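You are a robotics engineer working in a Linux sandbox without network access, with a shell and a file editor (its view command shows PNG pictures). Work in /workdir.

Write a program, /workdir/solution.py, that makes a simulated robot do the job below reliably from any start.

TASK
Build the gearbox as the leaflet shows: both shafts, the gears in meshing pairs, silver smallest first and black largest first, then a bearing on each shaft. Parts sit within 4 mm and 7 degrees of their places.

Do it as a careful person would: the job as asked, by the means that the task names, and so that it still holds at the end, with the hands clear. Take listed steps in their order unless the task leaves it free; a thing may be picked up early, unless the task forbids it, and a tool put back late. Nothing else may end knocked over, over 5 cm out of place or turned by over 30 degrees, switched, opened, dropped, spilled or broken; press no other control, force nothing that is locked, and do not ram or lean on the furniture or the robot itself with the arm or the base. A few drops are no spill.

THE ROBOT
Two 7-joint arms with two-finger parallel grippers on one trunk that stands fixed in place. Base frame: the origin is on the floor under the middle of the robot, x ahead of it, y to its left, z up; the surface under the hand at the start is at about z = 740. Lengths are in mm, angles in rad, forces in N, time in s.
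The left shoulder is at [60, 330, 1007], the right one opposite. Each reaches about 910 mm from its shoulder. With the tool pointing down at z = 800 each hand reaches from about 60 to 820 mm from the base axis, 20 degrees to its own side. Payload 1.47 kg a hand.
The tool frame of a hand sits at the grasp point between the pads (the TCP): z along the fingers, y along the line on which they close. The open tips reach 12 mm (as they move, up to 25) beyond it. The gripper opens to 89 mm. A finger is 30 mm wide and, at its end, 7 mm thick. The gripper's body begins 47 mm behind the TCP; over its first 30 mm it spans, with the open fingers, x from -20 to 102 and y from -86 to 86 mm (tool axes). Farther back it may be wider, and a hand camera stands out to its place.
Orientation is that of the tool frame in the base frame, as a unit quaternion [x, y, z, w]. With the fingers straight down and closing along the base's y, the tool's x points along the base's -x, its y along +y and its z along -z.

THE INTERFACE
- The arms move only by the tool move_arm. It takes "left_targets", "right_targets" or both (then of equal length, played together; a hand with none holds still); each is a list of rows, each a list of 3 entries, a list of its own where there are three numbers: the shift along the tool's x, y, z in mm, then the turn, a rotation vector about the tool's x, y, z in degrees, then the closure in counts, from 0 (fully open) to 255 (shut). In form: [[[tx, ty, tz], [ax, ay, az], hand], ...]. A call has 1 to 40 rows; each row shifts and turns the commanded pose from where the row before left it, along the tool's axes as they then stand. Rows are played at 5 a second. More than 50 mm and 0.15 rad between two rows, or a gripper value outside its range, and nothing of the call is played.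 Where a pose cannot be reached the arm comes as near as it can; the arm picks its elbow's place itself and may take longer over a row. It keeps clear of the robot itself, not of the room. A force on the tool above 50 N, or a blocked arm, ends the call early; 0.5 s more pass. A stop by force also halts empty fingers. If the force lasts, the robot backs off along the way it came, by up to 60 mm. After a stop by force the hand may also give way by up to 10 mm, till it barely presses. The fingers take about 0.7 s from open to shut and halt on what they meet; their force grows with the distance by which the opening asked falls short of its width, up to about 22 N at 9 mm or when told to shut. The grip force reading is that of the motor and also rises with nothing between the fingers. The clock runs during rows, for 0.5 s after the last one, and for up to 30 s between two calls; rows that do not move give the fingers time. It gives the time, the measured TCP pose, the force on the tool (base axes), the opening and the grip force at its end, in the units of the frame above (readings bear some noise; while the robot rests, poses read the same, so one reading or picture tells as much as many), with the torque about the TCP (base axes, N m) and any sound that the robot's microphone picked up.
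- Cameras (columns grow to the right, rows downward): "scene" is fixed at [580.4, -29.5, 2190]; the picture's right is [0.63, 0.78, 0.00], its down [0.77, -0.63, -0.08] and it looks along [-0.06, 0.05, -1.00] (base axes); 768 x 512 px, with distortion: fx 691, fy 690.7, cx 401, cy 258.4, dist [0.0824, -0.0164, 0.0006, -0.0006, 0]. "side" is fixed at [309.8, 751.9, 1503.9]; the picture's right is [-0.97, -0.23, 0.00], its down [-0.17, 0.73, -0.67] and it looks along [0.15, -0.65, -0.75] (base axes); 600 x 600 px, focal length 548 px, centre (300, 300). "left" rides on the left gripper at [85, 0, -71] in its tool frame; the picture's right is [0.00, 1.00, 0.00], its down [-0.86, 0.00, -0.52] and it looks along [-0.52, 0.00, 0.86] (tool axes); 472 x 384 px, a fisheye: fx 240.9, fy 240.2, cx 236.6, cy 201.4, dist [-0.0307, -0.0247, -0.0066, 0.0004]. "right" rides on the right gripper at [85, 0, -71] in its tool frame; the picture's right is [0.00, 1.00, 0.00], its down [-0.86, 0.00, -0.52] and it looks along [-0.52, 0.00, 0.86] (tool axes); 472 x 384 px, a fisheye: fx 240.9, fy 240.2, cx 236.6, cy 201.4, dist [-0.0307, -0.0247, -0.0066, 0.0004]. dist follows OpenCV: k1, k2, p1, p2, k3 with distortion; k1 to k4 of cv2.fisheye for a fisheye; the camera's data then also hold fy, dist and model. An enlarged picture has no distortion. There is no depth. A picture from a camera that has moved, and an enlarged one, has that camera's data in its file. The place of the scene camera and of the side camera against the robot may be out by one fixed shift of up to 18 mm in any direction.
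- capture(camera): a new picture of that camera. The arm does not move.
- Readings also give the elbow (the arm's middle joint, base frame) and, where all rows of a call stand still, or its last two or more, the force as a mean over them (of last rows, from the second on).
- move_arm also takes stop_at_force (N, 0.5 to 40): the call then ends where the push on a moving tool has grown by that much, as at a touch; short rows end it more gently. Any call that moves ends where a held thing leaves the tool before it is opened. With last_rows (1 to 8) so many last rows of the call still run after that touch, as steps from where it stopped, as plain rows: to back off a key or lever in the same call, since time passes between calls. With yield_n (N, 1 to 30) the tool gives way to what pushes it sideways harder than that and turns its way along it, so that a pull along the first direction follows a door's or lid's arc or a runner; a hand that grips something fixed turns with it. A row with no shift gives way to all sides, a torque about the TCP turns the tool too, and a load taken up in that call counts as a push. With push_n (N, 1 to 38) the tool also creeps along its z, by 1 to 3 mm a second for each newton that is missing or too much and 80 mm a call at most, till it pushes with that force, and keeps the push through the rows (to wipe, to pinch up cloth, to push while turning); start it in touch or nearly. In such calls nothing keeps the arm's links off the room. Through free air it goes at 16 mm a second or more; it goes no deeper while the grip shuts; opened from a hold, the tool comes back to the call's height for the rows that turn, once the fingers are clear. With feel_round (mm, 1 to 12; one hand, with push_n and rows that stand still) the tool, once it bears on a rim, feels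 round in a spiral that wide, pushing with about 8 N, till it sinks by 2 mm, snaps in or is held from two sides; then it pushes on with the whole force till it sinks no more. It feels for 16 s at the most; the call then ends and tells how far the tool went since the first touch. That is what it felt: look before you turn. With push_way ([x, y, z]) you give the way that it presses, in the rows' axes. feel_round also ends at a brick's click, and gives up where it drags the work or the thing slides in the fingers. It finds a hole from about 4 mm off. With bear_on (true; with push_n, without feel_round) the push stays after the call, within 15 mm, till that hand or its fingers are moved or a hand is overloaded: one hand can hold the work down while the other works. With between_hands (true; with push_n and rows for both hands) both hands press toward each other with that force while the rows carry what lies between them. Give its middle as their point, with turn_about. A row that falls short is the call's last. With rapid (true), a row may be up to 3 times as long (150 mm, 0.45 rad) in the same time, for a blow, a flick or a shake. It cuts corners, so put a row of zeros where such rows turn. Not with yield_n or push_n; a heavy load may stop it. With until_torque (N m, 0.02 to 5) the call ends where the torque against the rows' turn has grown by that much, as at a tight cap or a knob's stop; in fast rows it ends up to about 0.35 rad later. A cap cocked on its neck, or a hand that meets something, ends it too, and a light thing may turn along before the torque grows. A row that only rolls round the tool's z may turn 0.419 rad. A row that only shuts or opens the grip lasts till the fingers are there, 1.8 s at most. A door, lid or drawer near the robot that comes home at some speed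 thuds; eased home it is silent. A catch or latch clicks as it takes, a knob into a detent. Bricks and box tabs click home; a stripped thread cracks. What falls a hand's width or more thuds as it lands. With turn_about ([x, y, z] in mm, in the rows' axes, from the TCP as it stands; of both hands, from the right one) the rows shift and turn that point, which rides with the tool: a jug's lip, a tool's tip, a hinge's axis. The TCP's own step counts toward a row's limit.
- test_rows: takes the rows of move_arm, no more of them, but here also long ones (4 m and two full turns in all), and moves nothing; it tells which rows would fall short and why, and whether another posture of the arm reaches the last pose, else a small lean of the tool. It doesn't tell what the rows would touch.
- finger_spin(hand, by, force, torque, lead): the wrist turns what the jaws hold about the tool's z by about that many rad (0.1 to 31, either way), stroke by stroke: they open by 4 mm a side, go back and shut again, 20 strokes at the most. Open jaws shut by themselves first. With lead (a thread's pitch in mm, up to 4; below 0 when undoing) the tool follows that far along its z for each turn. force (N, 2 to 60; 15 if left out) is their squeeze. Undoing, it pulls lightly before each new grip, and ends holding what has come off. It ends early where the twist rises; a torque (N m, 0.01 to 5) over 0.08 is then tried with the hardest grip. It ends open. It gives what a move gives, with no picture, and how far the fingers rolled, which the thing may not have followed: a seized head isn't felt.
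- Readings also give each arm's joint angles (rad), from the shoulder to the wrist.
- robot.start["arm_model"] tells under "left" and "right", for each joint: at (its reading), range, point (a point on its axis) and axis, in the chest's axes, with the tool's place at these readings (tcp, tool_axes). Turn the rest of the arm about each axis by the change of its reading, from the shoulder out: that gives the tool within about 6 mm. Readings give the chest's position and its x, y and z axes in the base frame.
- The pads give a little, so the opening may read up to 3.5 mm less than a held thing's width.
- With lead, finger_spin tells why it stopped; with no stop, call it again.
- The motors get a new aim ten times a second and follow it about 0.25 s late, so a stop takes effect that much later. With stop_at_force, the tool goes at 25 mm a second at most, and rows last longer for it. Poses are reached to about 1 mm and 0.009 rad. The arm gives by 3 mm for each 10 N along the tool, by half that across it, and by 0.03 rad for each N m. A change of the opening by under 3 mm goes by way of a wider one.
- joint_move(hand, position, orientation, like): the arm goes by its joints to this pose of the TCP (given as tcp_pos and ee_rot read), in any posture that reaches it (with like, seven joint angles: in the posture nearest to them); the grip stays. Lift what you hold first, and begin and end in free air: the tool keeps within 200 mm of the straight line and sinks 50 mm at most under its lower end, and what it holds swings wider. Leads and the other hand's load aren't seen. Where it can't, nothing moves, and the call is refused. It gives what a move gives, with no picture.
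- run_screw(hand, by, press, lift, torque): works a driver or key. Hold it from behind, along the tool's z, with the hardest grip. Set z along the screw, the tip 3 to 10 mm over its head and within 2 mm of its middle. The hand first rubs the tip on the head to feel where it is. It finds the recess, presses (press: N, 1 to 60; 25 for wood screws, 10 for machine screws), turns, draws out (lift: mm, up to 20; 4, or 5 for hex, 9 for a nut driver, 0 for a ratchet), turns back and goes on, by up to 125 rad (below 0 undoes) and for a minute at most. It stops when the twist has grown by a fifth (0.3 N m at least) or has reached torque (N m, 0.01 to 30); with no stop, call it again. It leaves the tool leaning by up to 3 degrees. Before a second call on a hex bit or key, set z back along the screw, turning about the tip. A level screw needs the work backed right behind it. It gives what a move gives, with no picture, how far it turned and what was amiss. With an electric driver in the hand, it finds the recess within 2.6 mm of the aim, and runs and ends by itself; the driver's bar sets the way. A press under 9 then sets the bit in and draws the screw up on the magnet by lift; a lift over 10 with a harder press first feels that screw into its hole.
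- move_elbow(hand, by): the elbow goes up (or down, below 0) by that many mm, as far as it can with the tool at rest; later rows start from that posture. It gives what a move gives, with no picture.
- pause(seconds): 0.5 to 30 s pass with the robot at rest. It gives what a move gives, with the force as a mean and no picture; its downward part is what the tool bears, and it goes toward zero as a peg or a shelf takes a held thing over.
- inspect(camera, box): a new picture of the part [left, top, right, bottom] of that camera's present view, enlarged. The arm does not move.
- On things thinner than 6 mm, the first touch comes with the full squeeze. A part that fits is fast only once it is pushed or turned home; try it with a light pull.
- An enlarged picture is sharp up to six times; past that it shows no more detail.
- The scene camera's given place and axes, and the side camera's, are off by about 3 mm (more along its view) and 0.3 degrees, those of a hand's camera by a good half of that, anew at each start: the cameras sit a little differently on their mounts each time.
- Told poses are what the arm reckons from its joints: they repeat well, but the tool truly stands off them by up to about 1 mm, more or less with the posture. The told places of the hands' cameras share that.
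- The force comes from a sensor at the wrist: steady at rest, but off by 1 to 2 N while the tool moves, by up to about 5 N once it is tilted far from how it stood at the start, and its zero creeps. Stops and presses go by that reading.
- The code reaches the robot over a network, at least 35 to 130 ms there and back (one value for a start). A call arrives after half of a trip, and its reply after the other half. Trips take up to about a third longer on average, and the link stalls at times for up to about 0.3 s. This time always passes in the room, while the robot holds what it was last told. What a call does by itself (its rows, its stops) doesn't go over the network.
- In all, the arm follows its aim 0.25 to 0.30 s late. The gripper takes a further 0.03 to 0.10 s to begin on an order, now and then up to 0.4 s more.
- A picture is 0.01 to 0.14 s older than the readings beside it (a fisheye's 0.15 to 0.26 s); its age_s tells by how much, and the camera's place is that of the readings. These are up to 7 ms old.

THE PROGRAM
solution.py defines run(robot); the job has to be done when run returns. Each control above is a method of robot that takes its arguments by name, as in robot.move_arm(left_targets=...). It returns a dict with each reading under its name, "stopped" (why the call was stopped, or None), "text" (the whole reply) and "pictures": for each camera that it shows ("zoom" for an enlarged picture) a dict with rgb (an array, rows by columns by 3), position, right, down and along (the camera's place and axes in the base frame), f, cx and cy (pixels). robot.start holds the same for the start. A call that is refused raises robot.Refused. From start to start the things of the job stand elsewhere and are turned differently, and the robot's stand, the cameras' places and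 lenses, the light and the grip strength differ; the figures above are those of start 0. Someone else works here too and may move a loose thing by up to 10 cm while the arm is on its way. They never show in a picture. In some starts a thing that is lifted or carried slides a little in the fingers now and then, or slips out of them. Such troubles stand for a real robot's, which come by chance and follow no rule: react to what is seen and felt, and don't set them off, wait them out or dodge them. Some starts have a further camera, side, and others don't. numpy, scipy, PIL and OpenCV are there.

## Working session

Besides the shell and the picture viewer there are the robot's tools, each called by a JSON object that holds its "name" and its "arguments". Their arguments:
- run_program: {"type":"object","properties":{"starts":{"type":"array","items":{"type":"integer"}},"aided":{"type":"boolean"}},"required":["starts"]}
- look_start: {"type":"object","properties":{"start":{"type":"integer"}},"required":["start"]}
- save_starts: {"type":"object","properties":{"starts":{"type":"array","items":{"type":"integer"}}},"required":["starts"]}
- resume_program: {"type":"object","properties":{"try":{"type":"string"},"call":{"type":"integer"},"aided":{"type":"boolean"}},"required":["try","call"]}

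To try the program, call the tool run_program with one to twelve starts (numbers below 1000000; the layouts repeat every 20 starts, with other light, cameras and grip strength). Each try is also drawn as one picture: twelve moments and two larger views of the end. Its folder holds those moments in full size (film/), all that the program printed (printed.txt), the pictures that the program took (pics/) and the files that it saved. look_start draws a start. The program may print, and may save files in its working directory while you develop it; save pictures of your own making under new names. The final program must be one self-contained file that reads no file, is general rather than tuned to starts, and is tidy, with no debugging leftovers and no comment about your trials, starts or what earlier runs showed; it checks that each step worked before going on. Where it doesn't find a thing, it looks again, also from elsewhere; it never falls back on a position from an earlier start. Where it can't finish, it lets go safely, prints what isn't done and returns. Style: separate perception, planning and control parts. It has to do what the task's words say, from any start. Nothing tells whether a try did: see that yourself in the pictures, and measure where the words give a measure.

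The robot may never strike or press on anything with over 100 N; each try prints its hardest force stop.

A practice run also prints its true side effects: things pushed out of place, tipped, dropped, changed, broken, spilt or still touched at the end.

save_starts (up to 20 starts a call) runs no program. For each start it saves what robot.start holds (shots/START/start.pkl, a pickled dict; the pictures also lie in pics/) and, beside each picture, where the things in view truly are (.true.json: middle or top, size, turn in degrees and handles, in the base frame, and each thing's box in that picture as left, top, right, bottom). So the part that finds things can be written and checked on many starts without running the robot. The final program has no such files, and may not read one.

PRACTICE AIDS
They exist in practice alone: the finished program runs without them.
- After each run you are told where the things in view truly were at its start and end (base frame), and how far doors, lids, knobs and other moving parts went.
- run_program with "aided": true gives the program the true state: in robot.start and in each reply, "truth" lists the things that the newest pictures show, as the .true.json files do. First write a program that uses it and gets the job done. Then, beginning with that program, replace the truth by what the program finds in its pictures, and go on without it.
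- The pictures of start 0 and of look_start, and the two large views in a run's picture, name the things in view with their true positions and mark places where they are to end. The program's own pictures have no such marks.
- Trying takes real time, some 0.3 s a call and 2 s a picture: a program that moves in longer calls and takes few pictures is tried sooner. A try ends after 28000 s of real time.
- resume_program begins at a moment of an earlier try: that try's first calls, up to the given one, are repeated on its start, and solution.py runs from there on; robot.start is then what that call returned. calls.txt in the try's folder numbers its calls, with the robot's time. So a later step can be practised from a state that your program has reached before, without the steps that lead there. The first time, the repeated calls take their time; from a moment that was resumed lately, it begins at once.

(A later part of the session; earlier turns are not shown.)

```bash
cd /workdir; cat src/e_plan.py src/f_arm.py
```

```text
# =============================================================================
# Planning
# =============================================================================

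DOWN = np.diag([-1.0, 1.0, -1.0])
PALM = 47.0
FULL_OPENING = 89.0
TIP_GAP = 2.0
GRASP_ROOM = 16.0
TIGHT_ROOM = 8.0
LEANS = (0.0, 0.1, 0.2, 0.3, 0.42, 0.58, 0.8)
MOST_LEAN = 1.1
SET_DOWN_COST = 45.0
APPROACH = 65.0
SHAFT_GRIP_DEPTH = 32.0
CARRY_Z = STACK_TOP + 16.0


def tip_reach(opening):
    """How far the finger tips reach beyond the TCP; they move on arcs."""
    return np.sqrt(55.0 ** 2 - (opening / 2 - 8.94) ** 2) - 29.64


def hand_points(width, room):
    """Points on the fingers, the palm, the camera and the wrist, with the fingers that much wider than a part."""
    inner, outer, tip = width / 2, (width + room) / 2, tip_reach(width)
    return np.vstack([grid((-15, 15), (inner, outer + 7.5), tip, 6.0),
                      *(grid((-15, 15), (inner, outer + 7.5 + 0.15 * back), tip - back, 15.0) for back in (6.0, 12.0, 18.0, 25.0, 32.0)),
                      grid((-20, 20), (inner + 8.0, outer + 28.0), tip - 38.0, 10.0),
                      grid((-20, 20), (inner + 8.0, outer + 42.0), tip - 50.0, 12.0),
                      grid((-20, 20), (0, 86), -PALM, 10.0),
                      grid((26, 102), (0, 45), -PALM, 11.0),
                      grid((-38, 102), (0, 50), -PALM - 35.0, 25.0),
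                      *(circle(48.0, z, spacing=25.0)[:, :3] for z in (-120.0, -170.0, -220.0, -270.0))])


def post(place, radius, top):
    return wall(place, place, radius, top)


def wall(start, end, radius, top):
    """An obstacle: all that lies below top and within radius of a level line."""
    return [start[0], start[1], end[0], end[1], radius, top]


def gaps(points, obstacles):
    """For each point and obstacle, the level distance between them and the point's height above it."""
    obstacles = np.asarray(obstacles, float)
    along, offsets = obstacles[:, 2:4] - obstacles[:, :2], points[:, None, :2] - obstacles[:, :2]
    share = np.clip((offsets * along).sum(-1) / ((along ** 2).sum(-1) + 1e-9), 0.0, 1.0)
    level = np.linalg.norm(offsets - share[..., None] * along, axis=-1) - obstacles[:, 4]
    return level, points[:, 2:] - obstacles[:, 5]


def room_around(points, obstacles):
    return float(np.maximum(*gaps(points, obstacles)).min())


class Relief:
    """The obstacles about a place as maps of their height, widened by ever larger margins."""
    MARGINS = np.array([0.5, 1.2, 2.0, 3.0, 4.5, 7.0, 12.0, 25.0])
    CELL, CELLS = 0.7, 640

    def __init__(self, place, obstacles, floor=TABLE_Z):
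        self.corner = place[:2] - self.CELL * self.CELLS / 2
        layers = [np.full((self.CELLS, self.CELLS), floor - 0.5, np.float32) for _ in self.MARGINS]
        for *ends, radius, top in sorted(obstacles, key=lambda obstacle: obstacle[5]):
            start, end = np.rint((np.reshape(ends, (2, 2)) - self.corner) / self.CELL).astype(int).tolist()
            for layer, margin in zip(layers, self.MARGINS) if top > floor else ():
                cv2.line(layer, start, end, float(top), round(2 * (radius + margin) / self.CELL))
        self.heights, self.highest = np.stack(layers, -1), layers[-1].max()

    def shortfalls(self, points):
        """For sets of points, how much too low they are for each margin."""
        cells = np.clip(np.rint((points[..., :2] - self.corner) / self.CELL).astype(int), 0, self.CELLS - 1)
        return (self.heights[cells[..., 1], cells[..., 0]] + TIP_GAP - points[..., 2:]).max(-2, initial=0.0)

    def room(self, points):
        """The widest margin that sets of points keep, or 0."""
        return ((self.shortfalls(points) < 0.1) * self.MARGINS).max(-1)

    def clear(self, tool, points):
        """How far a tool with these points must be lifted to keep the usual margin, and its room then."""
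        lift = float(self.shortfalls(tool.apply(points))[2])
        return lift, float(self.room(tool.apply(points) + lift * UP))


def case_obstacles(case):
    corners = zip(((42, 14), (-2, 14), (-2, -14), (42, -14)), np.pi / 2 * np.arange(4))
    pocket = [[x, y, 0.0] + 38.0 * heading(start + step) for (x, y), start in corners
              for step in np.linspace(0.0, np.pi / 2, 7)]
    chamber = [[*CRANK_CENTRE, 0.0] + 49.0 * heading(angle) for angle in np.linspace(0.0, 2 * np.pi, 20, endpoint=False)]
    plate = [(-147.0, -67.0, 0.0), (103.0, -67.0, 0.0), (103.0, 67.0, 0.0), (-147.0, 67.0, 0.0)]
    obstacles = [post(case.apply([x, y, 0.0]), 7.0, RIM_Z) for x, y in BOLT_HOLES]
    for outline, top in ((pocket, RIM_Z), (chamber, RIM_Z), (plate, BOARD_Z)):
        outline = case.apply(outline)
        obstacles += [wall(start, end, 3.0, top) for start, end in zip(outline, np.roll(outline, 1, axis=0))]
    spine = case.apply([(*CRANK_CENTRE, 0.0), (36.0, 0.0, 0.0)])
    return obstacles + [wall(*spine, 47.0, SEAT_Z - 0.5), wall(*spine, 62.0, BOARD_Z)]


def leaflet_obstacles(leaflet):
    depth, height = LEAFLET_TOP
    return [wall(*leaflet.apply([(x, side * LEAFLET_HALF_WIDTH, 0.0) for side in (-1, 1)]), 10.0,
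                 TABLE_Z + height * min(1.0, (x + 12.0) / depth) + 5.0) for x in np.arange(0.0, 200.0, 15.0)]


def part_obstacles(kind, pose):
    if isinstance(kind, Shaft):
        spine = np.linspace(*pose.apply(kind.ends[::-1]), 1 + int(10.0 * np.sin(pose.tilt)))
        return [post(point, 7.5 if kind.black else 6.0, point[2] + COLLAR_RADIUS * np.sin(pose.tilt)) for point in spine]
    return [post(pose.place, kind.radius, pose.place[2] + kind.radius * np.sin(pose.tilt) + 5.0)]


@dataclass
class Bench:
    """What is known about the things on the bench."""
    case: Pose = None
    leaflet: Pose = None
    holders: list = field(default_factory=list)
    loose: list = field(default_factory=list)
    built: dict = field(default_factory=dict)

    def obstacles(self, but=None):
        """All that is in the way, but for the part that is to be gripped."""
        obstacles = case_obstacles(self.case) if self.case else [post([0.0, 0.0], 0.0, TABLE_Z)]
        obstacles += leaflet_obstacles(self.leaflet) if self.leaflet else []
        obstacles += [post(holder, 24.0, HOLDER_Z) for holder in self.holders]
        parts = [(part.kind, part.pose) for part in self.loose if part.kind and not (but and part.coincides(but))]
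        parts += [(step.kind, Pose(step.place_in(self.case))) for step in self.built]
        return obstacles + [obstacle for part in parts for obstacle in part_obstacles(*part)]

    def bare_seats(self):
        return [step.seat for step in STEPS[:2] if step not in self.built]

    def wanted(self):
        return list(dict.fromkeys(step.kind for step in STEPS if step not in self.built))

    def in_case(self, point, margin=0.0):
        x, y, _ = self.case.local(point)
        return -140.0 - margin < x < 83.0 + margin and abs(y) < 55.0 + margin

    def hollows(self):
        """The middles of the case's gear pocket and of its crank chamber."""
        return self.case.apply([(x, 0.0, 15.0) for x in (SEAT_SPACING / 2, CRANK_CENTRE[0])])

    def floors(self, point):
        """The heights at which something may rest at this place, the lowest first."""
        if not self.in_case(point):
            return [TABLE_Z, BOARD_Z]
        return [SEAT_Z, RIM_Z] + sorted({step.z + rise for step in self.built if step in STEPS[2:] for rise in (5.0, 7.0)})

    def is_fitted(self, part):
        return any(type(step.kind) is type(part.kind) and np.linalg.norm(step.place_in(self.case) - part.pose.place) < 8.0
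                   for step in self.built)

    def could_lie(self, part):
        """Whether a loose part can be there: not under a floor, and not where another part is."""
        floor = SEAT_Z if self.in_case(part.middle, -15.0) and isinstance(part.kind, Wheel) else TABLE_Z
        others = [other for other in self.loose if other.kind not in (None, part.kind)]
        return part.kind.lowest_z(part.pose) > floor - 3.0 and not self.is_fitted(part) and not any(map(part.coincides, others))

    def on_leaflet(self, view, point):
        if self.leaflet is None:
            return False
        x, y, _ = self.leaflet.local(view.slide(point, TABLE_Z))
        return x > 0.0 and abs(y) < LEAFLET_HALF_WIDTH

    def belongs_to_fixtures(self, view, point):
        """Whether what is seen at this point is the leaflet, a bearing of the case or a fitted part."""
        centres = [self.case.apply([x, 0.0, 0.0]) for x in (CRANK_CENTRE[0], 0.0, SEAT_SPACING)]
        centres += [self.case.apply([x, y, RIM_Z - SEAT_Z]) for x, y in BOLT_HOLES]
        centres += [step.place_in(self.case) + step.kind.top * UP for step in self.built]
        return self.on_leaflet(view, point) or any(flat_distance(view.slide(point, at[2]), at) < 10.0 for at in centres)

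    def note(self, parts, centre, radius):
        """Takes what was just seen about a place instead of what was thought to be there."""
        self.loose = parts + [old for old in self.loose
                              if flat_distance(old.middle, centre) > radius and not any(map(old.coincides, parts))]

    def leads(self, kind):
        """The sightings that may be the part: its own, then those that no other missing part accounts for."""
        def promise(part):
            missing = sum(step.kind is part.kind for step in STEPS if step not in self.built)
            better = sum(other.kind is part.kind and other.score > part.score for other in self.loose)
            return 3.0 + part.score if part.kind is kind else -part.score if better < missing else part.score

        return sorted((part for part in self.loose if part.kind is kind or not part.close_up), key=promise, reverse=True)


def shunning(options, tried, weight):
    """Poses with costs, made dearer where they resemble poses that have been tried."""
    return [(cost + weight * sum(np.exp(-(mismatch(pose, old) / 60.0) ** 2) for old in tried), pose) for cost, pose in options]


def floor_under(part, floors):
    return max([floor for floor in floors if floor < part.kind.lowest_z(part.pose) + 3.0], default=TABLE_Z)


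def ledge_under(part, floor):
    """The edge on which a leaning wheel rests, a little lower than it is: the fingers may come down to it."""
    uphill = -unit(part.pose.axis * [1.0, 1.0, 0.0])
    underside = part.pose.apply(part.kind.ends[0])
    top = floor + BOARD_Z - TABLE_Z
    run = np.clip((top - underside[2]) / np.tan(part.pose.tilt), -part.kind.radius, part.kind.radius)
    middle, across = underside + (run + 42.0) * uphill, 60.0 * np.cross(UP, uphill)
    return wall(middle - across, middle + across, 40.0, top - 1.0)


@dataclass
class Grasp(Pose):
    """A pose of the tool, the width of what it grips there, and by how much more the fingers open first."""
    width: float = 0.0
    room: float = 0.0


def most_pitch(kind):
    """The greatest angle between the tool and a held part's axis at which the part can be fitted."""
    return 1.15 if isinstance(kind, Shaft) else 0.55


def grips_across(kind, pose):
    """Ways to close the fingers across a part's axis, a gear with a pad on two teeth.

    Each gives the tool's axes, a point, the most and the least that the tips may pass it, and a cost.
    """
    teeth = getattr(kind, "teeth", 0)
    if teeth:
        angles = np.pi / 2 + np.pi / teeth * np.arange(1, 2 * teeth + 1, 1 if teeth % 2 else 2)
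    else:
        angles = np.radians(np.arange(0, 360, 10)) + (bearing_of(UP @ pose.axes) if pose.tilt > 0.05 else 0.0)
    for angle in angles:
        square = pose.axes @ yawed(angle) @ DOWN
        upright = np.arctan2(-square[2, 0], -square[2, 2])
        for pitch in {0.0, *(round(upright + lean, 2) for lean in np.outer(LEANS, [-1.0, 1.0]).ravel())}:
            axes, slant = square @ turn([0.0, pitch, 0.0]), abs(np.sin(pitch))
            cost = 15.0 * abs(axes[2, 1]) + (25.0 * abs(pitch) if abs(pitch) < most_pitch(kind) else SET_DOWN_COST)
            if isinstance(kind, Shaft):
                yield axes, pose.apply((kind.top - SHAFT_GRIP_DEPTH - 12.0 * slant) * UP), (24.0, 2.5), cost
            else:
                yield axes, pose.place, (kind.top - TIP_GAP + 5.0 * slant, kind.top - 6.5 + 3.0 * slant), cost


def grips_by_faces(kind, pose):
    """Ways to pinch the upper edge of a leaning wheel by its two faces, given as grips_across does."""
    level = unit(np.cross(UP, pose.axis))
    for side in (-1.0, 1.0):
        square = np.column_stack([side * level, side * pose.axis, np.cross(level, pose.axis)])
        for roll in (0.0, -0.2, 0.2, -0.4, 0.4):
            for pitch in (0.0, -0.3, 0.3, -0.6, 0.6):
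                axes = square @ turn([0.0, pitch, 0.0])
                yield (turn(roll * level) @ axes, pose.place - (kind.radius - 5.0) * axes[:, 2], (13.0, 2.5),
                       SET_DOWN_COST + 30.0 * abs(roll))


def plan_grasps(part, floor, obstacles, roughness):
    """Grasps for a part, each with a cost."""
    kind, pose = part.kind, part.pose
    wheel, leaning = isinstance(kind, Wheel), pose.tilt > 0.05
    relief = Relief(pose.place, obstacles + ([ledge_under(part, floor)] if leaning and wheel else []), floor)
    grips = [(2 * kind.radius, grips_across(kind, pose))] + [(FACE_WIDTH, grips_by_faces(kind, pose))] * (wheel and leaning)
    doubt = 0.0 if roughness is None else 10.0 if wheel and leaning else 60.0 if wheel or leaning else 0.0
    shifts = np.array(np.linspace(-12.0, 12.0, 13) if wheel or leaning else [0.0])[:, None]
    lacks, grasps = np.linspace(0.0, 1.0, 8), []
    for width, ways in grips:
        tip, hands = tip_reach(width), [(room, hand_points(width, room)) for room in (GRASP_ROOM, TIGHT_ROOM)]
        pads = grid((-17, 17), (width / 2 - 4.0, (width + GRASP_ROOM) / 2 + 10.0), tip, 3.0)
        for axes, point, (most, least), cost in ways:
            if -axes[2, 2] < np.cos(MOST_LEAN):
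                continue
            places = point + shifts[..., None] * axes[:, 0] + np.outer(most + lacks * (least - most) - tip, axes[:, 2])
            costs = cost - 8.0 * axes[2, 2] + 8.0 + 13.0 * lacks + 0.05 * shifts ** 2 + 0.2 * abs(shifts)
            for room, hand in hands:
                hand = hand @ axes.T
                free = relief.room(places[:, :, None] + hand[hand[:, 2] + places[..., 2].min() < relief.highest + TIP_GAP])
                totals = costs + 0.8 * (GRASP_ROOM - room) + 20.0 / (free + 1e-9)
                options = [(total.min(), place[total.argmin()]) for total, place in zip(totals, places) if total.min() < 1e3]
                if options:
                    if doubt:
                        options = [(total + doubt * roughness(place + pads @ axes.T), place) for total, place in options]
                    total, place = min(options, key=lambda option: option[0])
                    if relief.room(hand[::3] + place - APPROACH * axes[:, 2]) > 4.0:
                        grasps.append((total, Grasp(place, axes, width, room)))
                if free.max(1).min() > 4.0:
< truncated lines 287-292 >
...el that leans away from the gears may reach under them."""
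    uphill, outward = -part.pose.axis * [1.0, 1.0, 0.0], part.middle - bench.hollows()[0]
    if isinstance(part.kind, Shaft) or not bench.in_case(part.middle) or part.pose.tilt < 0.3 or uphill @ outward < 0.0:
        return UP
    slope = min(part.pose.tilt + 0.26, np.pi / 2)
    return np.cos(slope) * unit(uphill) + np.sin(slope) * UP


def is_pinched(held):
    return abs(held.axis[1]) > 0.7


def between_pads(held):
    """A part's pose in the tool once the pads have drawn it midway between them and square to them."""
    axis = held.axis * ([0.0, 1.0, 0.0] if is_pinched(held) else [1.0, 0.0, 1.0])
    return Pose(held.place * [1.0, 0.0, 1.0], turn(rotation_between(held.axis, unit(axis))) @ held.axes)


def meshing_turns(step, bench):
    """The turns about its axis that a part may have in its place."""
    if step.kind not in BLACK_GEARS:
        return bench.case.yaw + np.radians(np.arange(0, 360, 10))
    mate = STEPS[STEPS.index(step) - 1]
    teeth, between = step.kind.teeth, bench.case.yaw
    first = between + np.pi + (np.pi - mate.kind.teeth * (bench.built[mate].yaw - between)) / teeth
    return first + 2 * np.pi / teeth * np.arange(teeth)


def plan_fits(step, held, bench):
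    """Tool poses at which to let go of a part held at this pose in the tool, each with a cost.

    Where the palm would meet a shaft's top, the part is let go higher up and slides the rest of the way.
    """
    place, points = step.place_in(bench.case), hand_points(2 * step.kind.radius, TIGHT_ROOM)
    relief, outward = Relief(place, bench.obstacles()), bench.case.axes[:, 0] * (2 * step.seat - 1)
    most_lift, fits = 7.0 if isinstance(step.kind, Shaft) else min(32.0, STACK_TOP - 18.0 - step.z), []
    for angle in meshing_turns(step, bench):
        tool = Pose(place + 0.3 * UP, yawed(angle)) * held.inverse()
        lift, room = relief.clear(tool, points)
        if room and lift < most_lift and -tool.axis[2] > np.cos(most_pitch(step.kind) + 0.05):
            fits.append((0.7 * lift + 20.0 / room - 3.0 * tool.axes[:, 0] @ outward, tool.moved(lift * UP)))
    return fits


def entry_depth(step, part_pose):
    """How far a part at this pose has gone onto its shaft or into its seat."""
    return SEAT_Z + (SHAFTS[step.seat].top if isinstance(step.kind, Wheel) else 0.0) - step.kind.lowest_z(part_pose)


def plan_set_downs(kind, held, spot, obstacles):
    """Tool poses, each with a cost, that lay a held part on the table at a free spot, as flat as may be."""
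    width, hinge = (FACE_WIDTH, np.eye(3)[0]) if is_pinched(held) else (2 * kind.radius, np.eye(3)[1])
    points, relief, downs = hand_points(width, GRASP_ROOM), Relief(spot, obstacles), []
    for yaw in np.radians(np.arange(0, 360, 20)):
        for lean in np.linspace(-0.8, 0.8, 9):
            tool = Pose(np.zeros(3), yawed(yaw) @ DOWN @ turn(lean * hinge))
            part = tool * held
            tool = tool.moved(at_height(spot - part.apply(kind.middle), TABLE_Z - kind.lowest_z(part)))
            lift, room = relief.clear(tool, points)
            askew = np.pi / 2 - part.tilt if isinstance(kind, Shaft) else part.tilt
            downs.append((20.0 / (room + 0.1) + lift + 20.0 * askew + 5.0 * abs(lean), tool.moved(lift * UP)))
    return downs


def plan_hovers(place, obstacles, aside):
    """Poses, each with a cost, from which the hand's camera looks down at what lies under place.

    aside: how much farther out the camera is to stand, for a more slanting view.
    """
    points, hovers = hand_points(FULL_OPENING, 0.0)[::2], []
    for back in (0.0, 50.0):
        for yaw in np.radians(np.arange(0, 360, 15)):
            tool = Pose(place - [back, 0.0, 0.0] - aside * heading(yaw), yawed(yaw) @ DOWN)
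            room = room_around(tool.apply(points), obstacles)
            if room > 10.0:
                hovers.append((20.0 / room + back * (0.1 + 0.2 * np.cos(yaw)) ** 2 + 0.1 * back, tool))
    return hovers


def lean_and_yaw(tool):
    lean = rotation_between(UP, -tool.axis)
    return lean, bearing_of((turn(-lean) @ tool.axes @ DOWN)[:, 0])


def sweep(start, end, roll=None, stride=45.0):
    """Poses at even steps along the straight way, the hand turning about the vertical by roll."""
    (lean, yaw), (end_lean, end_yaw) = lean_and_yaw(start), lean_and_yaw(end)
    roll = wrap(end_yaw - yaw) if roll is None else roll
    swing = abs(roll) + np.linalg.norm(end_lean - lean)
    count = int(np.ceil(max(np.linalg.norm(end.place - start.place) / stride, swing / 0.14) - 1e-6))
    return [Pose(start.place + share * (end.place - start.place),
                 turn(lean + share * (end_lean - lean)) @ yawed(yaw + share * roll) @ DOWN)
            for share in np.arange(1, count + 1) / max(count, 1)]


def plan_route(start, end, roll, obstacles, load=None, held=None):
    """Up, across and down; higher, or by way of a line nearer to the robot, if something is in the way."""
    if mismatch(Pose(at_height(start.place, end.place[2]), start.axes), end) < 12.0:
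        return sweep(start, end)
    hand, routes = hand_points(FULL_OPENING, 0.0)[::4], []
    spine = held.apply(np.linspace(*load.ends, 4)) if load else np.zeros((1, 3))
    height = CARRY_Z + max(25.0, *(-(spine @ pose.axes[2]).min() for pose in (start, end)))

    def room_at(pose):
        room = room_around(pose.apply(hand), obstacles)
        if load is None:
            return room
        level, above = gaps(pose.apply(spine), obstacles)
        return min(room, np.maximum(level - load.width / 2, above - load.most_slide + 6.0).min())

    for back, higher in ((0.0, 0.0), (0.0, 40.0), (60.0, 0.0), (60.0, 40.0), (120.0, 40.0), (200.0, 40.0)):
        rise, fall = (Pose(at_height(pose.place, max(height + higher, pose.place[2])), pose.axes) for pose in (start, end))
        first, last = rise.moved([-back, 0.0, 0.0]), fall.moved([-back, 0.0, 0.0])
        across = sweep(rise, first) + sweep(first, last, roll) + sweep(last, fall)
        room = min(map(room_at, across[:-1]), default=np.inf)
        routes.append((min(room, 12.0) - 0.01 * (back + higher), sweep(start, rise) + across + sweep(fall, end)))
        if room > 12.0:
            break
    return best_of(routes)[1]


# =============================================================================
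# Control
# =============================================================================

class Setback(Exception):
    """A move did not go as planned; the step can be tried again."""


class OutOfReach(Setback):
    """The arm cannot take a pose; the other arm perhaps can."""


class Lost(Setback):
    """The part left the hand, but is not known to be in its place."""


class Failure(Exception):
    """The job cannot go on."""


SHUT = 255
MOST_ROWS = 40
REST_ROWS = 3
WRIST_LIMIT = 2.88
WRIST_BEHIND_TCP = 247.0
EASY_REACH = (280.0, 620.0)
LOW_ELBOW = 1150.0
PARKING = np.array([200.0, 630.0, 1030.0])


class Arm:
    """One arm with its gripper and its camera."""

    def __init__(self, robot, side):
        self.robot, self.side = robot, side
        self.sign = 1.0 if side == "left" else -1.0
        self.shoulder = np.array([60.0, 330.0 * self.sign, 1007.0])
        self.parking = PARKING * [1.0, self.sign, 1.0]
        self.reading, self.closure = robot.start, 0
        self.aim = self.pose
        self.mount = None
        self.load, self.held, self.load_width = None, None, 0.0
        self.lens = View(robot.start["pictures"][side])
        self.camera_in_tool = self.pose.inverse() * self.lens.camera

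    @property
    def pose(self):
        axes = Rotation.from_quat(self.reading[f"{self.side}_ee_rot"]).as_matrix()
        return Pose(np.array(self.reading[f"{self.side}_tcp_pos"], float), axes)

    @property
    def opening(self):
        return self.reading[f"{self.side}_opening"]

    @property
    def parked(self):
        return flat_distance(self.aim.place, self.parking) < 20.0

    def rows_through(self, poses):
        steps = [before.inverse() * after for before, after in zip([self.aim] + poses, poses)]
        return {f"{self.side}_targets": [[step.place.tolist(), np.degrees(rotation_vector(step.axes)).tolist(), self.closure]
                                         for step in steps]}

    def anchor(self, point=(0.0, 0.0, 0.0)):
        """Reckons the next rows from where a point of the tool is measured to be, which makes up for the arm's play."""
        pose = self.pose
        askew = np.linalg.norm(rotation_vector(self.aim.axes.T @ pose.axes)) > 0.02
        axes = pose.axes if askew or "now the measured" in (self.reading.get("stopped") or "") else self.aim.axes
        self.aim = Pose(pose.apply(point) - axes @ point, axes)

    def play(self, poses, **options):
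        """Moves through the poses. Returns False if the move was stopped on the way."""
        for first in range(0, len(poses), MOST_ROWS):
            part = poses[first:first + MOST_ROWS]
            self.reading = self.robot.move_arm(**self.rows_through(part), **options)
            self.aim = part[-1]
            if self.reading["stopped"]:
                self.anchor()
            if self.load and self.opening < self.load_width - 5.0:
                lost, self.load = self.load, None
                raise Lost(f"the {lost.name} slipped out of the fingers")
            if self.reading["stopped"]:
                return False
        return True

    def move(self, poses):
        """Moves through free air and comes to rest."""
        target = poses[-1] if poses else self.aim
        for _ in range(2):
            if not self.play(poses + [target] * REST_ROWS):
                raise Setback(f"the {self.side} arm was stopped: {self.reading['stopped']}")
            self.anchor()
            if mismatch(self.aim, target) < 3.0:
                return
            poses = sweep(self.aim, target)
        raise OutOfReach(f"the {self.side} arm fell {mismatch(self.aim, target):.0f} mm short")

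    def move_to(self, target):
        self.move(sweep(self.aim, target))

    def feel_to(self, *legs, force):
        """Moves till a touch, along legs given as a target and a stride. Returns the way that is left."""
        poses = []
        for target, stride in legs:
            poses += sweep(poses[-1] if poses else self.aim, target, stride=stride)
        self.play(poses or [self.aim], stop_at_force=force)
        return float(np.linalg.norm(self.aim.place - legs[-1][0].place))

    def raise_elbow(self):
        if self.reading[f"{self.side}_elbow"][2] < LOW_ELBOW:
            self.reading = self.robot.move_elbow(hand=self.side, by=300.0)
            self.anchor()

    def set_opening(self, opening):
        """The opening that the fingers take with the next move."""
        self.closure = int(np.clip((89.6 - opening) / 0.353, 0, SHUT))

    def grip(self, kind, width):
        self.closure = SHUT
        self.play([self.aim])
        if not -4.0 < self.opening - width < 4.5:
            raise Setback(f"the fingers closed to {self.opening:.0f} mm, not on the {kind.name}")
        self.load, self.load_width = kind, width

    def release(self, room):
        self.load = None
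        self.set_opening(self.opening + room)
        self.play([self.aim])

    def wrist_from_shoulder(self, pose):
        return pose.place - WRIST_BEHIND_TCP * pose.axis - self.shoulder

    def roll_to(self, target):
        """The turn about the vertical that takes the hand to a pose, and about the wrist joint's angle there."""
        shortest = wrap(lean_and_yaw(target)[1] - lean_and_yaw(self.aim)[1])
        swing = wrap(bearing_of(self.wrist_from_shoulder(target)) - bearing_of(self.wrist_from_shoulder(self.aim)))
        angle = self.reading[f"{self.side}_joint angles"][6] + self.sign * (shortest - swing)
        return shortest + self.sign * (wrap(angle) - angle), wrap(angle)

    def strain(self, pose):
        """A cost for a pose that takes the wrist very near to the shoulder or very far from it."""
        distance = np.linalg.norm(self.wrist_from_shoulder(pose)[:2])
        return ((distance - np.clip(distance, *EASY_REACH)) / 30.0) ** 2

    def route_to(self, target, obstacles):
        return plan_route(self.aim, target, self.roll_to(target)[0], obstacles, self.load, self.held)

    def travel(self, target, obstacles):
        self.move(self.route_to(target, obstacles))

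    def can_follow(self, poses):
        poses = poses[::-1][::len(poses) // MOST_ROWS + 1][::-1]
        return not poses or "every row is in reach" in self.robot.test_rows(**self.rows_through(poses))["text"]

    def choose(self, options, obstacles, approach=0.0, wrist_limit=WRIST_LIMIT):
        """Of tool poses with costs, the cheapest that the arm can reach, going the last stretch along the tool."""
        ranked, refused = [], []
        for cost, pose in options:
            roll, angle = self.roll_to(pose)
            if abs(angle) < wrist_limit:
                ranked.append((cost + self.strain(pose) + 0.6 * abs(roll) + 6.0 * max(0.0, abs(angle) - 2.5), pose))
        for _, pose in sorted(ranked, key=lambda option: option[0]):
            if len(refused) < 12 and all(mismatch(pose, other) > 20.0 for other in refused):
                before = pose.moved(-approach * pose.axis)
                if self.can_follow(self.route_to(before, obstacles) + sweep(before, pose)):
                    return pose
                refused.append(pose)
        raise OutOfReach(f"no fitting pose is in the {self.side} arm's reach")

    def park(self, obstacles):
        """Takes the arm out to its side, where it hides nothing and leaves room for the other."""
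        spots = [(0.0, Pose(self.parking, yawed(yaw) @ DOWN)) for yaw in np.radians(np.arange(0, 360, 15))]
        self.travel(self.choose(spots, obstacles, wrist_limit=2.5), obstacles)

    def look_wide(self):
        return View(self.robot.capture(camera=self.side)["pictures"][self.side], self.mount)

    def look_at(self, points, radius):
        """An enlarged picture of what lies within radius of some points."""
        points, camera = np.reshape(points, (-1, 3)), self.pose * self.camera_in_tool
        pixels = self.lens.project(points, camera)
        margins = radius * self.lens.focal[0] / np.linalg.norm(points - camera.place, axis=1, keepdims=True)
        low, high = (pixels - margins).min(0), (pixels + margins).max(0)
        half = min(max(high - low) / 2, self.lens.size[1] / 2 - 1)
        middle = np.clip((low + high) / 2, half, self.lens.size - half)
        box = [int(round(value)) for value in (*(middle - half), *(middle + half))]
        return View(self.robot.inspect(camera=self.side, box=box)["pictures"]["zoom"], self.mount)

    def look_at_part(self, kind, pose, slide=0.0):
        """An enlarged picture of a part, which may be that much lower."""
        ends = pose.apply(kind.ends)
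        return self.look_at([*ends, *(ends - slide * UP)], kind.width / 2 + 8.0)
```

```bash
cd /workdir; cat src/g_job.py
```

```text
AREA = (np.array([160.0, -700.0]), np.array([820.0, 700.0]))
LOOK_Z = 905.0
SEARCH_Z = 1010.0
SEARCH_RADIUS = 62.0
SLANTING = 45.0
SURE = 0.33
LIKELY = 0.26
CONFIRMED = 0.41
ATTEMPTS = 12
PROBES = [(0.0, 0.0), (0.0, 0.0), (2.5, 0.0), (-2.5, 0.0), (1.2, 2.2), (-1.2, -2.2), (-1.2, 2.2), (1.2, -2.2),
          (5.0, 0.0), (-5.0, 0.0)]


class Job:
    """Carries out the leaflet's steps, looking before and after each."""

    def __init__(self, robot):
        self.robot, self.bench = robot, Bench()
        self.arms = [Arm(robot, "left"), Arm(robot, "right")]
        self.scene_shift, self.first_tones = None, None
        self.tried, self.unreached = [], []

    # ---- The arms ----

    def park_arms(self, but=None):
        for arm in self.arms:
            if arm is not but and not arm.parked:
                arm.park(self.bench.obstacles())

    def take_arm(self, arm):
        """Makes this the one arm that works over the bench."""
        self.park_arms(but=arm)
        self.arm = arm
        if arm.mount is None:
            self.calibrate_camera()

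    def hover(self, place, z, unlike=(), aside=0.0):
        """Brings the camera over a place, if possible to a pose unlike the given ones."""
        arm, obstacles = self.arm, self.bench.obstacles()
        if arm.load is None:
            arm.set_opening(FULL_OPENING)
        hovers = shunning(plan_hovers(at_height(place, z), obstacles, aside), unlike, 15.0)
        arm.travel(arm.choose(hovers, obstacles, wrist_limit=2.6), obstacles)
        arm.raise_elbow()

    def hover_with_either_arm(self, place, z, aside=0.0):
        """Returns whether an arm got there."""
        def cost(arm):
            failures = sum(failed is arm and flat_distance(where, place) < 40.0 for failed, where in self.unreached)
            return 2000.0 * failures - arm.sign * place[1] + 160.0 * arm.parked

        for arm in sorted((arm for arm in self.arms if arm.strain(Pose(place, DOWN)) < 20.0), key=cost):
            self.take_arm(arm)
            try:
                self.hover(place, z, self.tried, aside)
                return True
            except OutOfReach:
                self.unreached.append((arm, place))
        return False

    def calibrate_camera(self):
        """Finds how the working hand's camera sits, from views of the case at three turns of the wrist."""
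        arm, middle, views, poses = self.arm, self.bench.case.apply([-20.0, 0.0, 0.0]), [], []
        while len(views) < 3:
            self.hover(middle, LOOK_Z + 25.0, poses)
            views.append(arm.look_wide())
            poses.append(arm.aim)
        result = calibrate(views, middle[:2], self.bench.bare_seats())
        if result is None:
            raise Setback(f"the {arm.side} hand's camera did not make out the case")
        arm.mount, self.bench.case = result

    # ---- Finding things ----

    def scene_views(self):
        """The scene camera's whole picture, and enlarged tiles of the working area."""
        whole = View(self.robot.capture(camera="scene")["pictures"]["scene"])
        area = whole.project(Map([], *AREA, BOARD_Z, 20.0).points.reshape(-1, 3))
        views, size = [whole], np.rint(whole.size * 0.375)
        for corner in [np.rint((whole.size - size) * [x, y]) for x in (0.0, 0.5, 1.0) for y in (0.0, 0.5, 1.0)]:
            if np.all((area > corner + 20) & (area < corner + size - 20), axis=1).sum() > 20:
                box = [int(value) for value in (*corner, *(corner + size))]
                views.append(View(self.robot.inspect(camera="scene", box=box)["pictures"]["zoom"]))
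        return views

    def survey(self):
        """Looks over the whole bench with the arms out of the way. Returns where it has changed since the first look."""
        self.park_arms()
        views, bench, reach = self.scene_views(), self.bench, (AREA[0], AREA[1] + [200.0, 0.0])
        case = find_case(views, *AREA, bench.bare_seats())
        if self.scene_shift is None:
            if case is None:
                raise Setback("the case is not to be seen")
            bench.case, bench.leaflet = case, find_leaflet(views[0], *reach)
            self.take_arm(self.arms[0])
            self.scene_shift = bench.case.place - case.place
        elif case and flat_distance(case.place + self.scene_shift, bench.case.place) > 12.0:
            bench.case = Pose(at_height(case.place + self.scene_shift, SEAT_Z), case.axes)
        for view in views:
            view.camera = view.camera.moved(self.scene_shift)
        bench.leaflet = find_leaflet(views[0], *reach) or bench.leaflet
        chart = Map(views, *AREA, BOARD_Z + 10.0)
        if self.first_tones is None:
            self.first_tones = chart.tones
        changes = [Sighting(None, Pose(point), 1.0 + score) for point, score in find_changes(self.first_tones, chart, 8)
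                   if not bench.on_leaflet(views[0], point)]
        bench.loose = self.parts_on(chart, 30) + changes
        return changes

    def parts_on(self, chart, count):
        """What the most striking spots on a map are."""
        bench, parts = self.bench, []
        spots = [spot for spot in find_spots(chart, 4 * count) if not bench.belongs_to_fixtures(spot[1], spot[0])]
        for point, view, ringed, salience in spots[:count]:
            floors = bench.floors(view.slide(point, SEAT_Z + 10.0))
            part = identify(view, point, bench.wanted(), floors, 3.5 if ringed > 0.45 else 9.0)
            if part.score >= SURE and not bench.is_fitted(part):
                parts.append(settled(view, part, floors))
            elif salience > 0.6 and floors[0] == TABLE_Z:
                parts.append(Sighting(None, Pose(point), 0.3 * salience))
        return distinct(parts)

    def examine(self, lead, kind):
        """Looks for a part at a lead, from close above. Returns the part and the picture if it lies just there."""
        bench, place, radius = self.bench, lead.middle, 45.0 + 0.8 * kind.extent
        if not self.hover_with_either_arm(place, max(LOOK_Z, place[2] + 120.0)):
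            bench.loose.remove(lead)
            return None
        view = self.arm.look_at(place, radius)
        parts = self.parts_on(Map([view], place - radius, place + radius, lead.pose.place[2] + 6.0, 0.7), 3)
        again = see_again(view, lead, 8.0) if lead.kind else None
        if again and again.score >= SURE and not bench.is_fitted(again):
            parts.append(settled(view, again, bench.floors(again.middle)))
        parts = [replace(part, close_up=True) for part in distinct(parts) if part.kind]
        bench.note(parts, place, 25.0)
        for part in parts:
            if part.kind is kind and flat_distance(part.middle, place) < 25.0:
                awkward = bench.in_case(part.middle) or part.pose.tilt > 0.6
                return awkward and self.search_closely(kind, part.middle) or (part, view)
        self.tried.append(self.arm.aim)
        return None

    def examine_leads(self, kind, doubtful):
        """Yields what comes of a look at each sighting of the part, and at so many doubtful leads."""
        for looks in range(doubtful + 4):
            for lead in [lead for lead in self.bench.leads(kind) if lead.kind is kind or looks < doubtful][:1]:
                yield self.examine(lead, kind)

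    def search_closely(self, kind, place):
        """Looks at a place from four sides for a part in any attitude. Returns the part and a picture, if it is there."""
        bench, z, views, poses = self.bench, max(LOOK_Z + 10.0, place[2] + 110.0), [], []
        if not self.hover_with_either_arm(place, z, SLANTING):
            return None
        while len(views) < 4:
            if views:
                self.hover(place, z, poses, SLANTING)
            views.append(self.arm.look_at(place, SEARCH_RADIUS + 0.7 * kind.extent))
            poses.append(self.arm.aim)
        heights = bench.floors(place)[0] + 5.0, max(place[2], RIM_Z if bench.in_case(place, 50.0) else BOARD_Z) + 45.0
        parts = []
        for view in views:
            guesses = [guess for guess in hunt(view, kind, place, SEARCH_RADIUS, heights) if not bench.is_fitted(guess)]
            parts += [triangulate(views, view, guess) for guess in guesses[:14]]
        part = max(filter(bench.could_lie, parts), key=lambda part: part.score, default=None)
        if part is None or part.score < CONFIRMED:
            self.tried.append(poses[0])
            return None
        bench.note([part], part.middle, 25.0)
        return part, max(views, key=lambda view: edge_score(view, kind, part.pose))

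    def look_around(self, place):
        """Searches the bench about a place with a hand's camera."""
        if self.hover_with_either_arm(place, SEARCH_Z):
            views = [self.arm.look_at(at_height(place, BOARD_Z) + [x, y, 0.0], 95.0) for x in (-70, 70) for y in (-70, 70)]
            self.bench.note(self.parts_on(Map(views, place - 150.0, place + 150.0, BOARD_Z + 10.0), 10), place, 120.0)

    def searches(self, kind):
        """Ever wider searches for a part. Yields what comes of each close look."""
        bench = self.bench
        expected = [lead.middle for lead in bench.leads(kind) if lead.kind is kind][:1]
        yield from self.examine_leads(kind, 0 if expected else 4)
        for place in expected:
            self.look_around(place)
            yield from self.examine_leads(kind, 0)
            hollows = sorted(bench.hollows(), key=lambda hollow: flat_distance(hollow, place))
            for spot in [place] * (not bench.in_case(place)) + hollows * bool(bench.in_case(place, 40.0)):
                yield self.search_closely(kind, spot)
        changes = self.survey()
        yield from self.examine_leads(kind, 5)
        for change in changes:
            if not any(part.kind and part.coincides(change) for part in bench.loose):
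                yield self.search_closely(kind, change.middle)
        for hollow in bench.hollows():
            yield self.search_closely(kind, hollow)
        yield from self.examine_leads(kind, 10)
        places = [np.array([x, y, BOARD_Z]) for x in (330.0, 580.0) for y in np.arange(-500.0, 501.0, 250.0)]
        for place in sorted(places, key=lambda place: flat_distance(place, (expected + [bench.case.place])[0])):
            self.look_around(place)
            yield from self.examine_leads(kind, 1)

    def find(self, kind):
        """The part as seen from close above, and the picture of it."""
        for found in self.searches(kind):
            if found:
                return found
        raise Failure(f"the {kind.name} is not to be found")

    def find_case_again(self):
        bench, view = self.bench, self.arm.look_wide()
        edges = case_edges(bench.bare_seats())
        case, share = refine([(view, edges)], bench.case, [2.0, 2.0, 0.5, 0.0, 0.0, 0.01], (3, 2, 1.5, 1.5))
        if share < 0.4:
            case = find_case([view], bench.case.place - 220.0, bench.case.place + 220.0, bench.bare_seats())
        if case is None:
            raise Setback("the case is not where it was")
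        bench.case = Pose(at_height(case.place, SEAT_Z), case.axes)

    # ---- Handling ----

    def approach(self, part, view):
        """Brings the open fingers to just short of a part. Returns the grasp and the part as last seen."""
        arm, bench, kind = self.arm, self.bench, part.kind
        floors, obstacles = bench.floors(part.middle), bench.obstacles(but=part)
        floor = floor_under(part, floors)
        roughness = open_ground(view, part.middle, 45.0 + 0.6 * kind.extent, floor, part)

        def in_front(grasp):
            return mismatch(arm.aim, grasp.moved(-APPROACH * grasp.axis)) < 12.0

        for looks in range(4):
            grasps = plan_grasps(part, floor, obstacles, None if bench.in_case(part.middle) else roughness)
            if not grasps:
                raise Setback(f"the fingers have no room at the {kind.name}")
            grasps = [(cost - 5.0 * in_front(pose), pose) for cost, pose in shunning(grasps, self.tried, 12.0)]
            grasp = arm.choose(grasps, bench.obstacles(), APPROACH)
            arm.set_opening(grasp.width + grasp.room)
            if looks and in_front(grasp):
                return grasp, part
            arm.travel(grasp.moved(-APPROACH * grasp.axis), bench.obstacles())
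            if part.fallen:
                return grasp, part
            view = arm.look_at_part(kind, part.pose)
            part = settled(view, see_again(view, part, 6.0), floors)
            if part.score < SURE:
                break
        self.tried.append(grasp)
        raise Setback(f"the {kind.name} does not lie as it was seen")

    def pick(self, part, view):
        arm, bench, kind = self.arm, self.bench, part.kind
        try:
            grasp, seen = self.approach(part, view)
        except OutOfReach:
            self.unreached.append((arm, part.middle))
            raise
        self.tried += [grasp, grasp * Pose(np.zeros(3), yawed(np.pi))]
        legs = [(grasp.moved(-back * grasp.axis), stride) for back, stride in ((APPROACH - 8.0, 4.0), (16.0, 5.0), (0.0, 3.0))]
        if arm.feel_to(*legs, force=5.0) > 3.0:
            raise Setback(f"the fingers met something on the way to the {kind.name}")
        if arm.reading["stopped"]:
            arm.move_to(arm.aim.moved(-1.5 * grasp.axis))
        arm.grip(kind, grasp.width)
        del self.tried[-2:]
        arm.held = between_pads(arm.pose.inverse() * seen.pose)
        bench.note([], part.middle, 10.0)
        if isinstance(kind, Shaft) and abs(seen.pose.place[2] - HOLDER_Z) < 1.0:
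            bench.holders.append(seen.pose.place)
        if seen.fallen:
            arm.feel_to((arm.aim.moved(12.0 * way_out(seen, bench)), 3.0), force=10.0)
        arm.move_to(arm.aim.moved(30.0 * UP))

    def measure_held(self):
        arm, kind = self.arm, self.arm.load
        view = arm.look_at_part(kind, arm.pose * arm.held, kind.most_slide)
        part = see_held(view, arm.pose, kind, arm.held)
        if part.score >= LIKELY:
            arm.held = arm.pose.inverse() * (tooth_phase(view, part) if kind in BLACK_GEARS else part.pose)

    def bring_over(self, step):
        """Carries the held part to above its place. Returns the tool's pose for letting go."""
        arm, obstacles = self.arm, self.bench.obstacles()
        fits = plan_fits(step, arm.held, self.bench)
        if not fits:
            raise Setback(f"the {step.kind.name} has to be laid down and gripped anew")
        goal = arm.choose(fits, obstacles)
        rise = max(entry_depth(step, goal * arm.held) + step.kind.most_slide + 6.0, LOOK_Z - goal.place[2])
        arm.travel(goal.moved(rise * UP), obstacles)
        return goal

    def push_home(self, step, goal):
        """Lowers the held part onto its shaft or into its seat. Returns whether it is far enough in to be let go."""
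        arm, kind, depth = self.arm, step.kind, entry_depth(step, goal * self.arm.held)
        if arm.feel_to((goal.moved((depth + 5.0) * UP), 5.0), force=6.0) > 2.5:
            return False
        arm.anchor(arm.held.apply(kind.ends[0]))
        legs = [(depth + 2.0, 2.0), (depth - 6.0, 2.0), (min(13.0, depth - 6.0), 5.0), (0.0, 2.5)]
        left = arm.feel_to(*[(goal.moved(rise * UP), stride) for rise, stride in legs], force=8.0)
        if isinstance(kind, Shaft) and 3.0 < left < depth - 5.0:
            left = arm.feel_to((goal, 2.0), force=15.0)
        if depth - left < 12.0:
            return False
        for share in (0.3, -0.3, 0.5) if kind in BLACK_GEARS else ():
            if left > 3.0:
                turned = goal.swung((goal * arm.held).place, share * 2 * np.pi / kind.teeth * UP)
                arm.move(sweep(arm.aim, arm.aim.moved(3.0 * UP)) + [turned.moved((left + 3.0) * UP)])
                left = arm.feel_to((turned, 2.0), force=8.0)
        return True

    def fit(self, step):
        """Puts the held part in its place and lets go. After a miss it measures again and aims a little aside."""
        arm = self.arm
        for x, y in PROBES:
            if self.bring_over(step).tilt < 0.45:
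                self.find_case_again()
            self.measure_held()
            goal = self.bring_over(step)
            if self.push_home(step, goal.moved(yawed(lean_and_yaw(goal)[1]) @ [x, y, 0.0])):
                arm.release(TIGHT_ROOM)
                arm.move_to(Pose(at_height(arm.aim.place, max(LOOK_Z, step.z + 95.0)), arm.aim.axes))
                return
        raise Setback(f"the {step.kind.name} did not go into its place")

    def check(self, step):
        """Looks at the step's seat from above. Notes the part as built, or as loose if it sits too high."""
        arm, bench, kind = self.arm, self.bench, step.kind
        self.hover(step.place_in(bench.case), max(LOOK_Z, step.z + 95.0), self.tried)
        self.find_case_again()
        place = step.place_in(bench.case)
        view = arm.look_at_part(kind, Pose(place + 14.0 * UP), 14.0)
        part = see_fitted(view, step, bench.case)
        if part.score >= LIKELY and np.linalg.norm(part.pose.place - place) < 3.5:
            bench.built[step] = tooth_phase(view, part) if kind in SILVER_GEARS else part.pose
            bench.note([], place, 10.0)
            return True
        if part.score >= LIKELY:
            bench.note([replace(part, score=1.5)], place, 10.0)
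        self.tried.append(arm.aim)
        return False

    def set_down(self):
        """Lays the held part on a free spot of the bench and lets go."""
        arm, bench, kind, obstacles = self.arm, self.bench, self.arm.load, self.bench.obstacles()
        area = at_height(bench.case.place + [-20.0, 230.0 * arm.sign, 0.0], BOARD_Z + 2.0)
        self.hover(area, SEARCH_Z)
        roughness = open_ground(arm.look_at(area, 130.0), area, 130.0, BOARD_Z)
        patch = grid((-42, 42), (0, 42), 0.0, 3.0)
        spot = min(grid((-80, 80), (0, 80), 0.0, 10.0) + area,
                   key=lambda spot: roughness(spot + patch) + 0.5 / max(1.0, room_around(spot[None], obstacles) - 45.0))
        goal = arm.choose(plan_set_downs(kind, arm.held, spot, obstacles), obstacles)
        arm.travel(goal.moved((kind.most_slide + 20.0) * UP), obstacles)
        arm.feel_to((goal.moved(-3.0 * UP), 3.0), force=4.0)
        bench.loose.append(Sighting(kind, Pose(spot), 1.0))
        arm.release(GRASP_ROOM)

    def free_hand(self):
        arm = self.arm
        if arm.load:
            self.set_down()
        elif arm.closure == SHUT:
            arm.release(TIGHT_ROOM)
        if arm.aim.place[2] < LOOK_Z - 5.0:
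            back = arm.aim.moved(-min(25.0, LOOK_Z - arm.aim.place[2]) * arm.aim.axis)
            arm.move(sweep(arm.aim, back) + sweep(back, Pose(at_height(back.place, LOOK_Z), back.axes)))

    # ---- The steps ----

    def recover(self, step, setback):
        """Frees the hand. A part that got away is looked for in its place, if that is near, and then under the hand."""
        bench, place = self.bench, self.arm.aim.place
        self.free_hand()
        if isinstance(setback, Lost) and not (bench.in_case(place, 40.0) and self.check(step)):
            bench.loose.append(Sighting(step.kind, Pose(at_height(place, bench.floors(place)[0] + 7.0)), 1.0))

    def fetch_and_fit(self, step):
        part, view = self.find(step.kind)
        if np.linalg.norm(part.pose.place - step.place_in(self.bench.case)) < 7.0 and self.check(step):
            return
        self.pick(part, view)
        self.fit(step)
        if not self.check(step):
            raise Lost(f"the {step.kind.name} does not sit in its place")

    def carry_out(self, step):
        self.tried, self.unreached, setback = [], [], None
        for _ in range(ATTEMPTS):
            try:
                if setback:
                    self.recover(step, setback)
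                if step not in self.bench.built:
                    self.fetch_and_fit(step)
                return
            except (Setback, self.robot.Refused) as trouble:
                print(f"{step}: {trouble}")
                setback = trouble
        raise Failure(f"the {step.kind.name} could not be fitted")

    def build(self):
        for step in STEPS:
            self.carry_out(step)


def run(robot):
    job = Job(robot)
    for stage in (job.build, job.free_hand, job.park_arms):
        try:
            stage()
        except (Failure, Setback, robot.Refused) as trouble:
            print(f"Stopped: {trouble}")
    missing = [str(step) for step in STEPS if step not in job.bench.built]
    print("Not done: " + ", ".join(missing) if missing else "The gearbox is built.")
```

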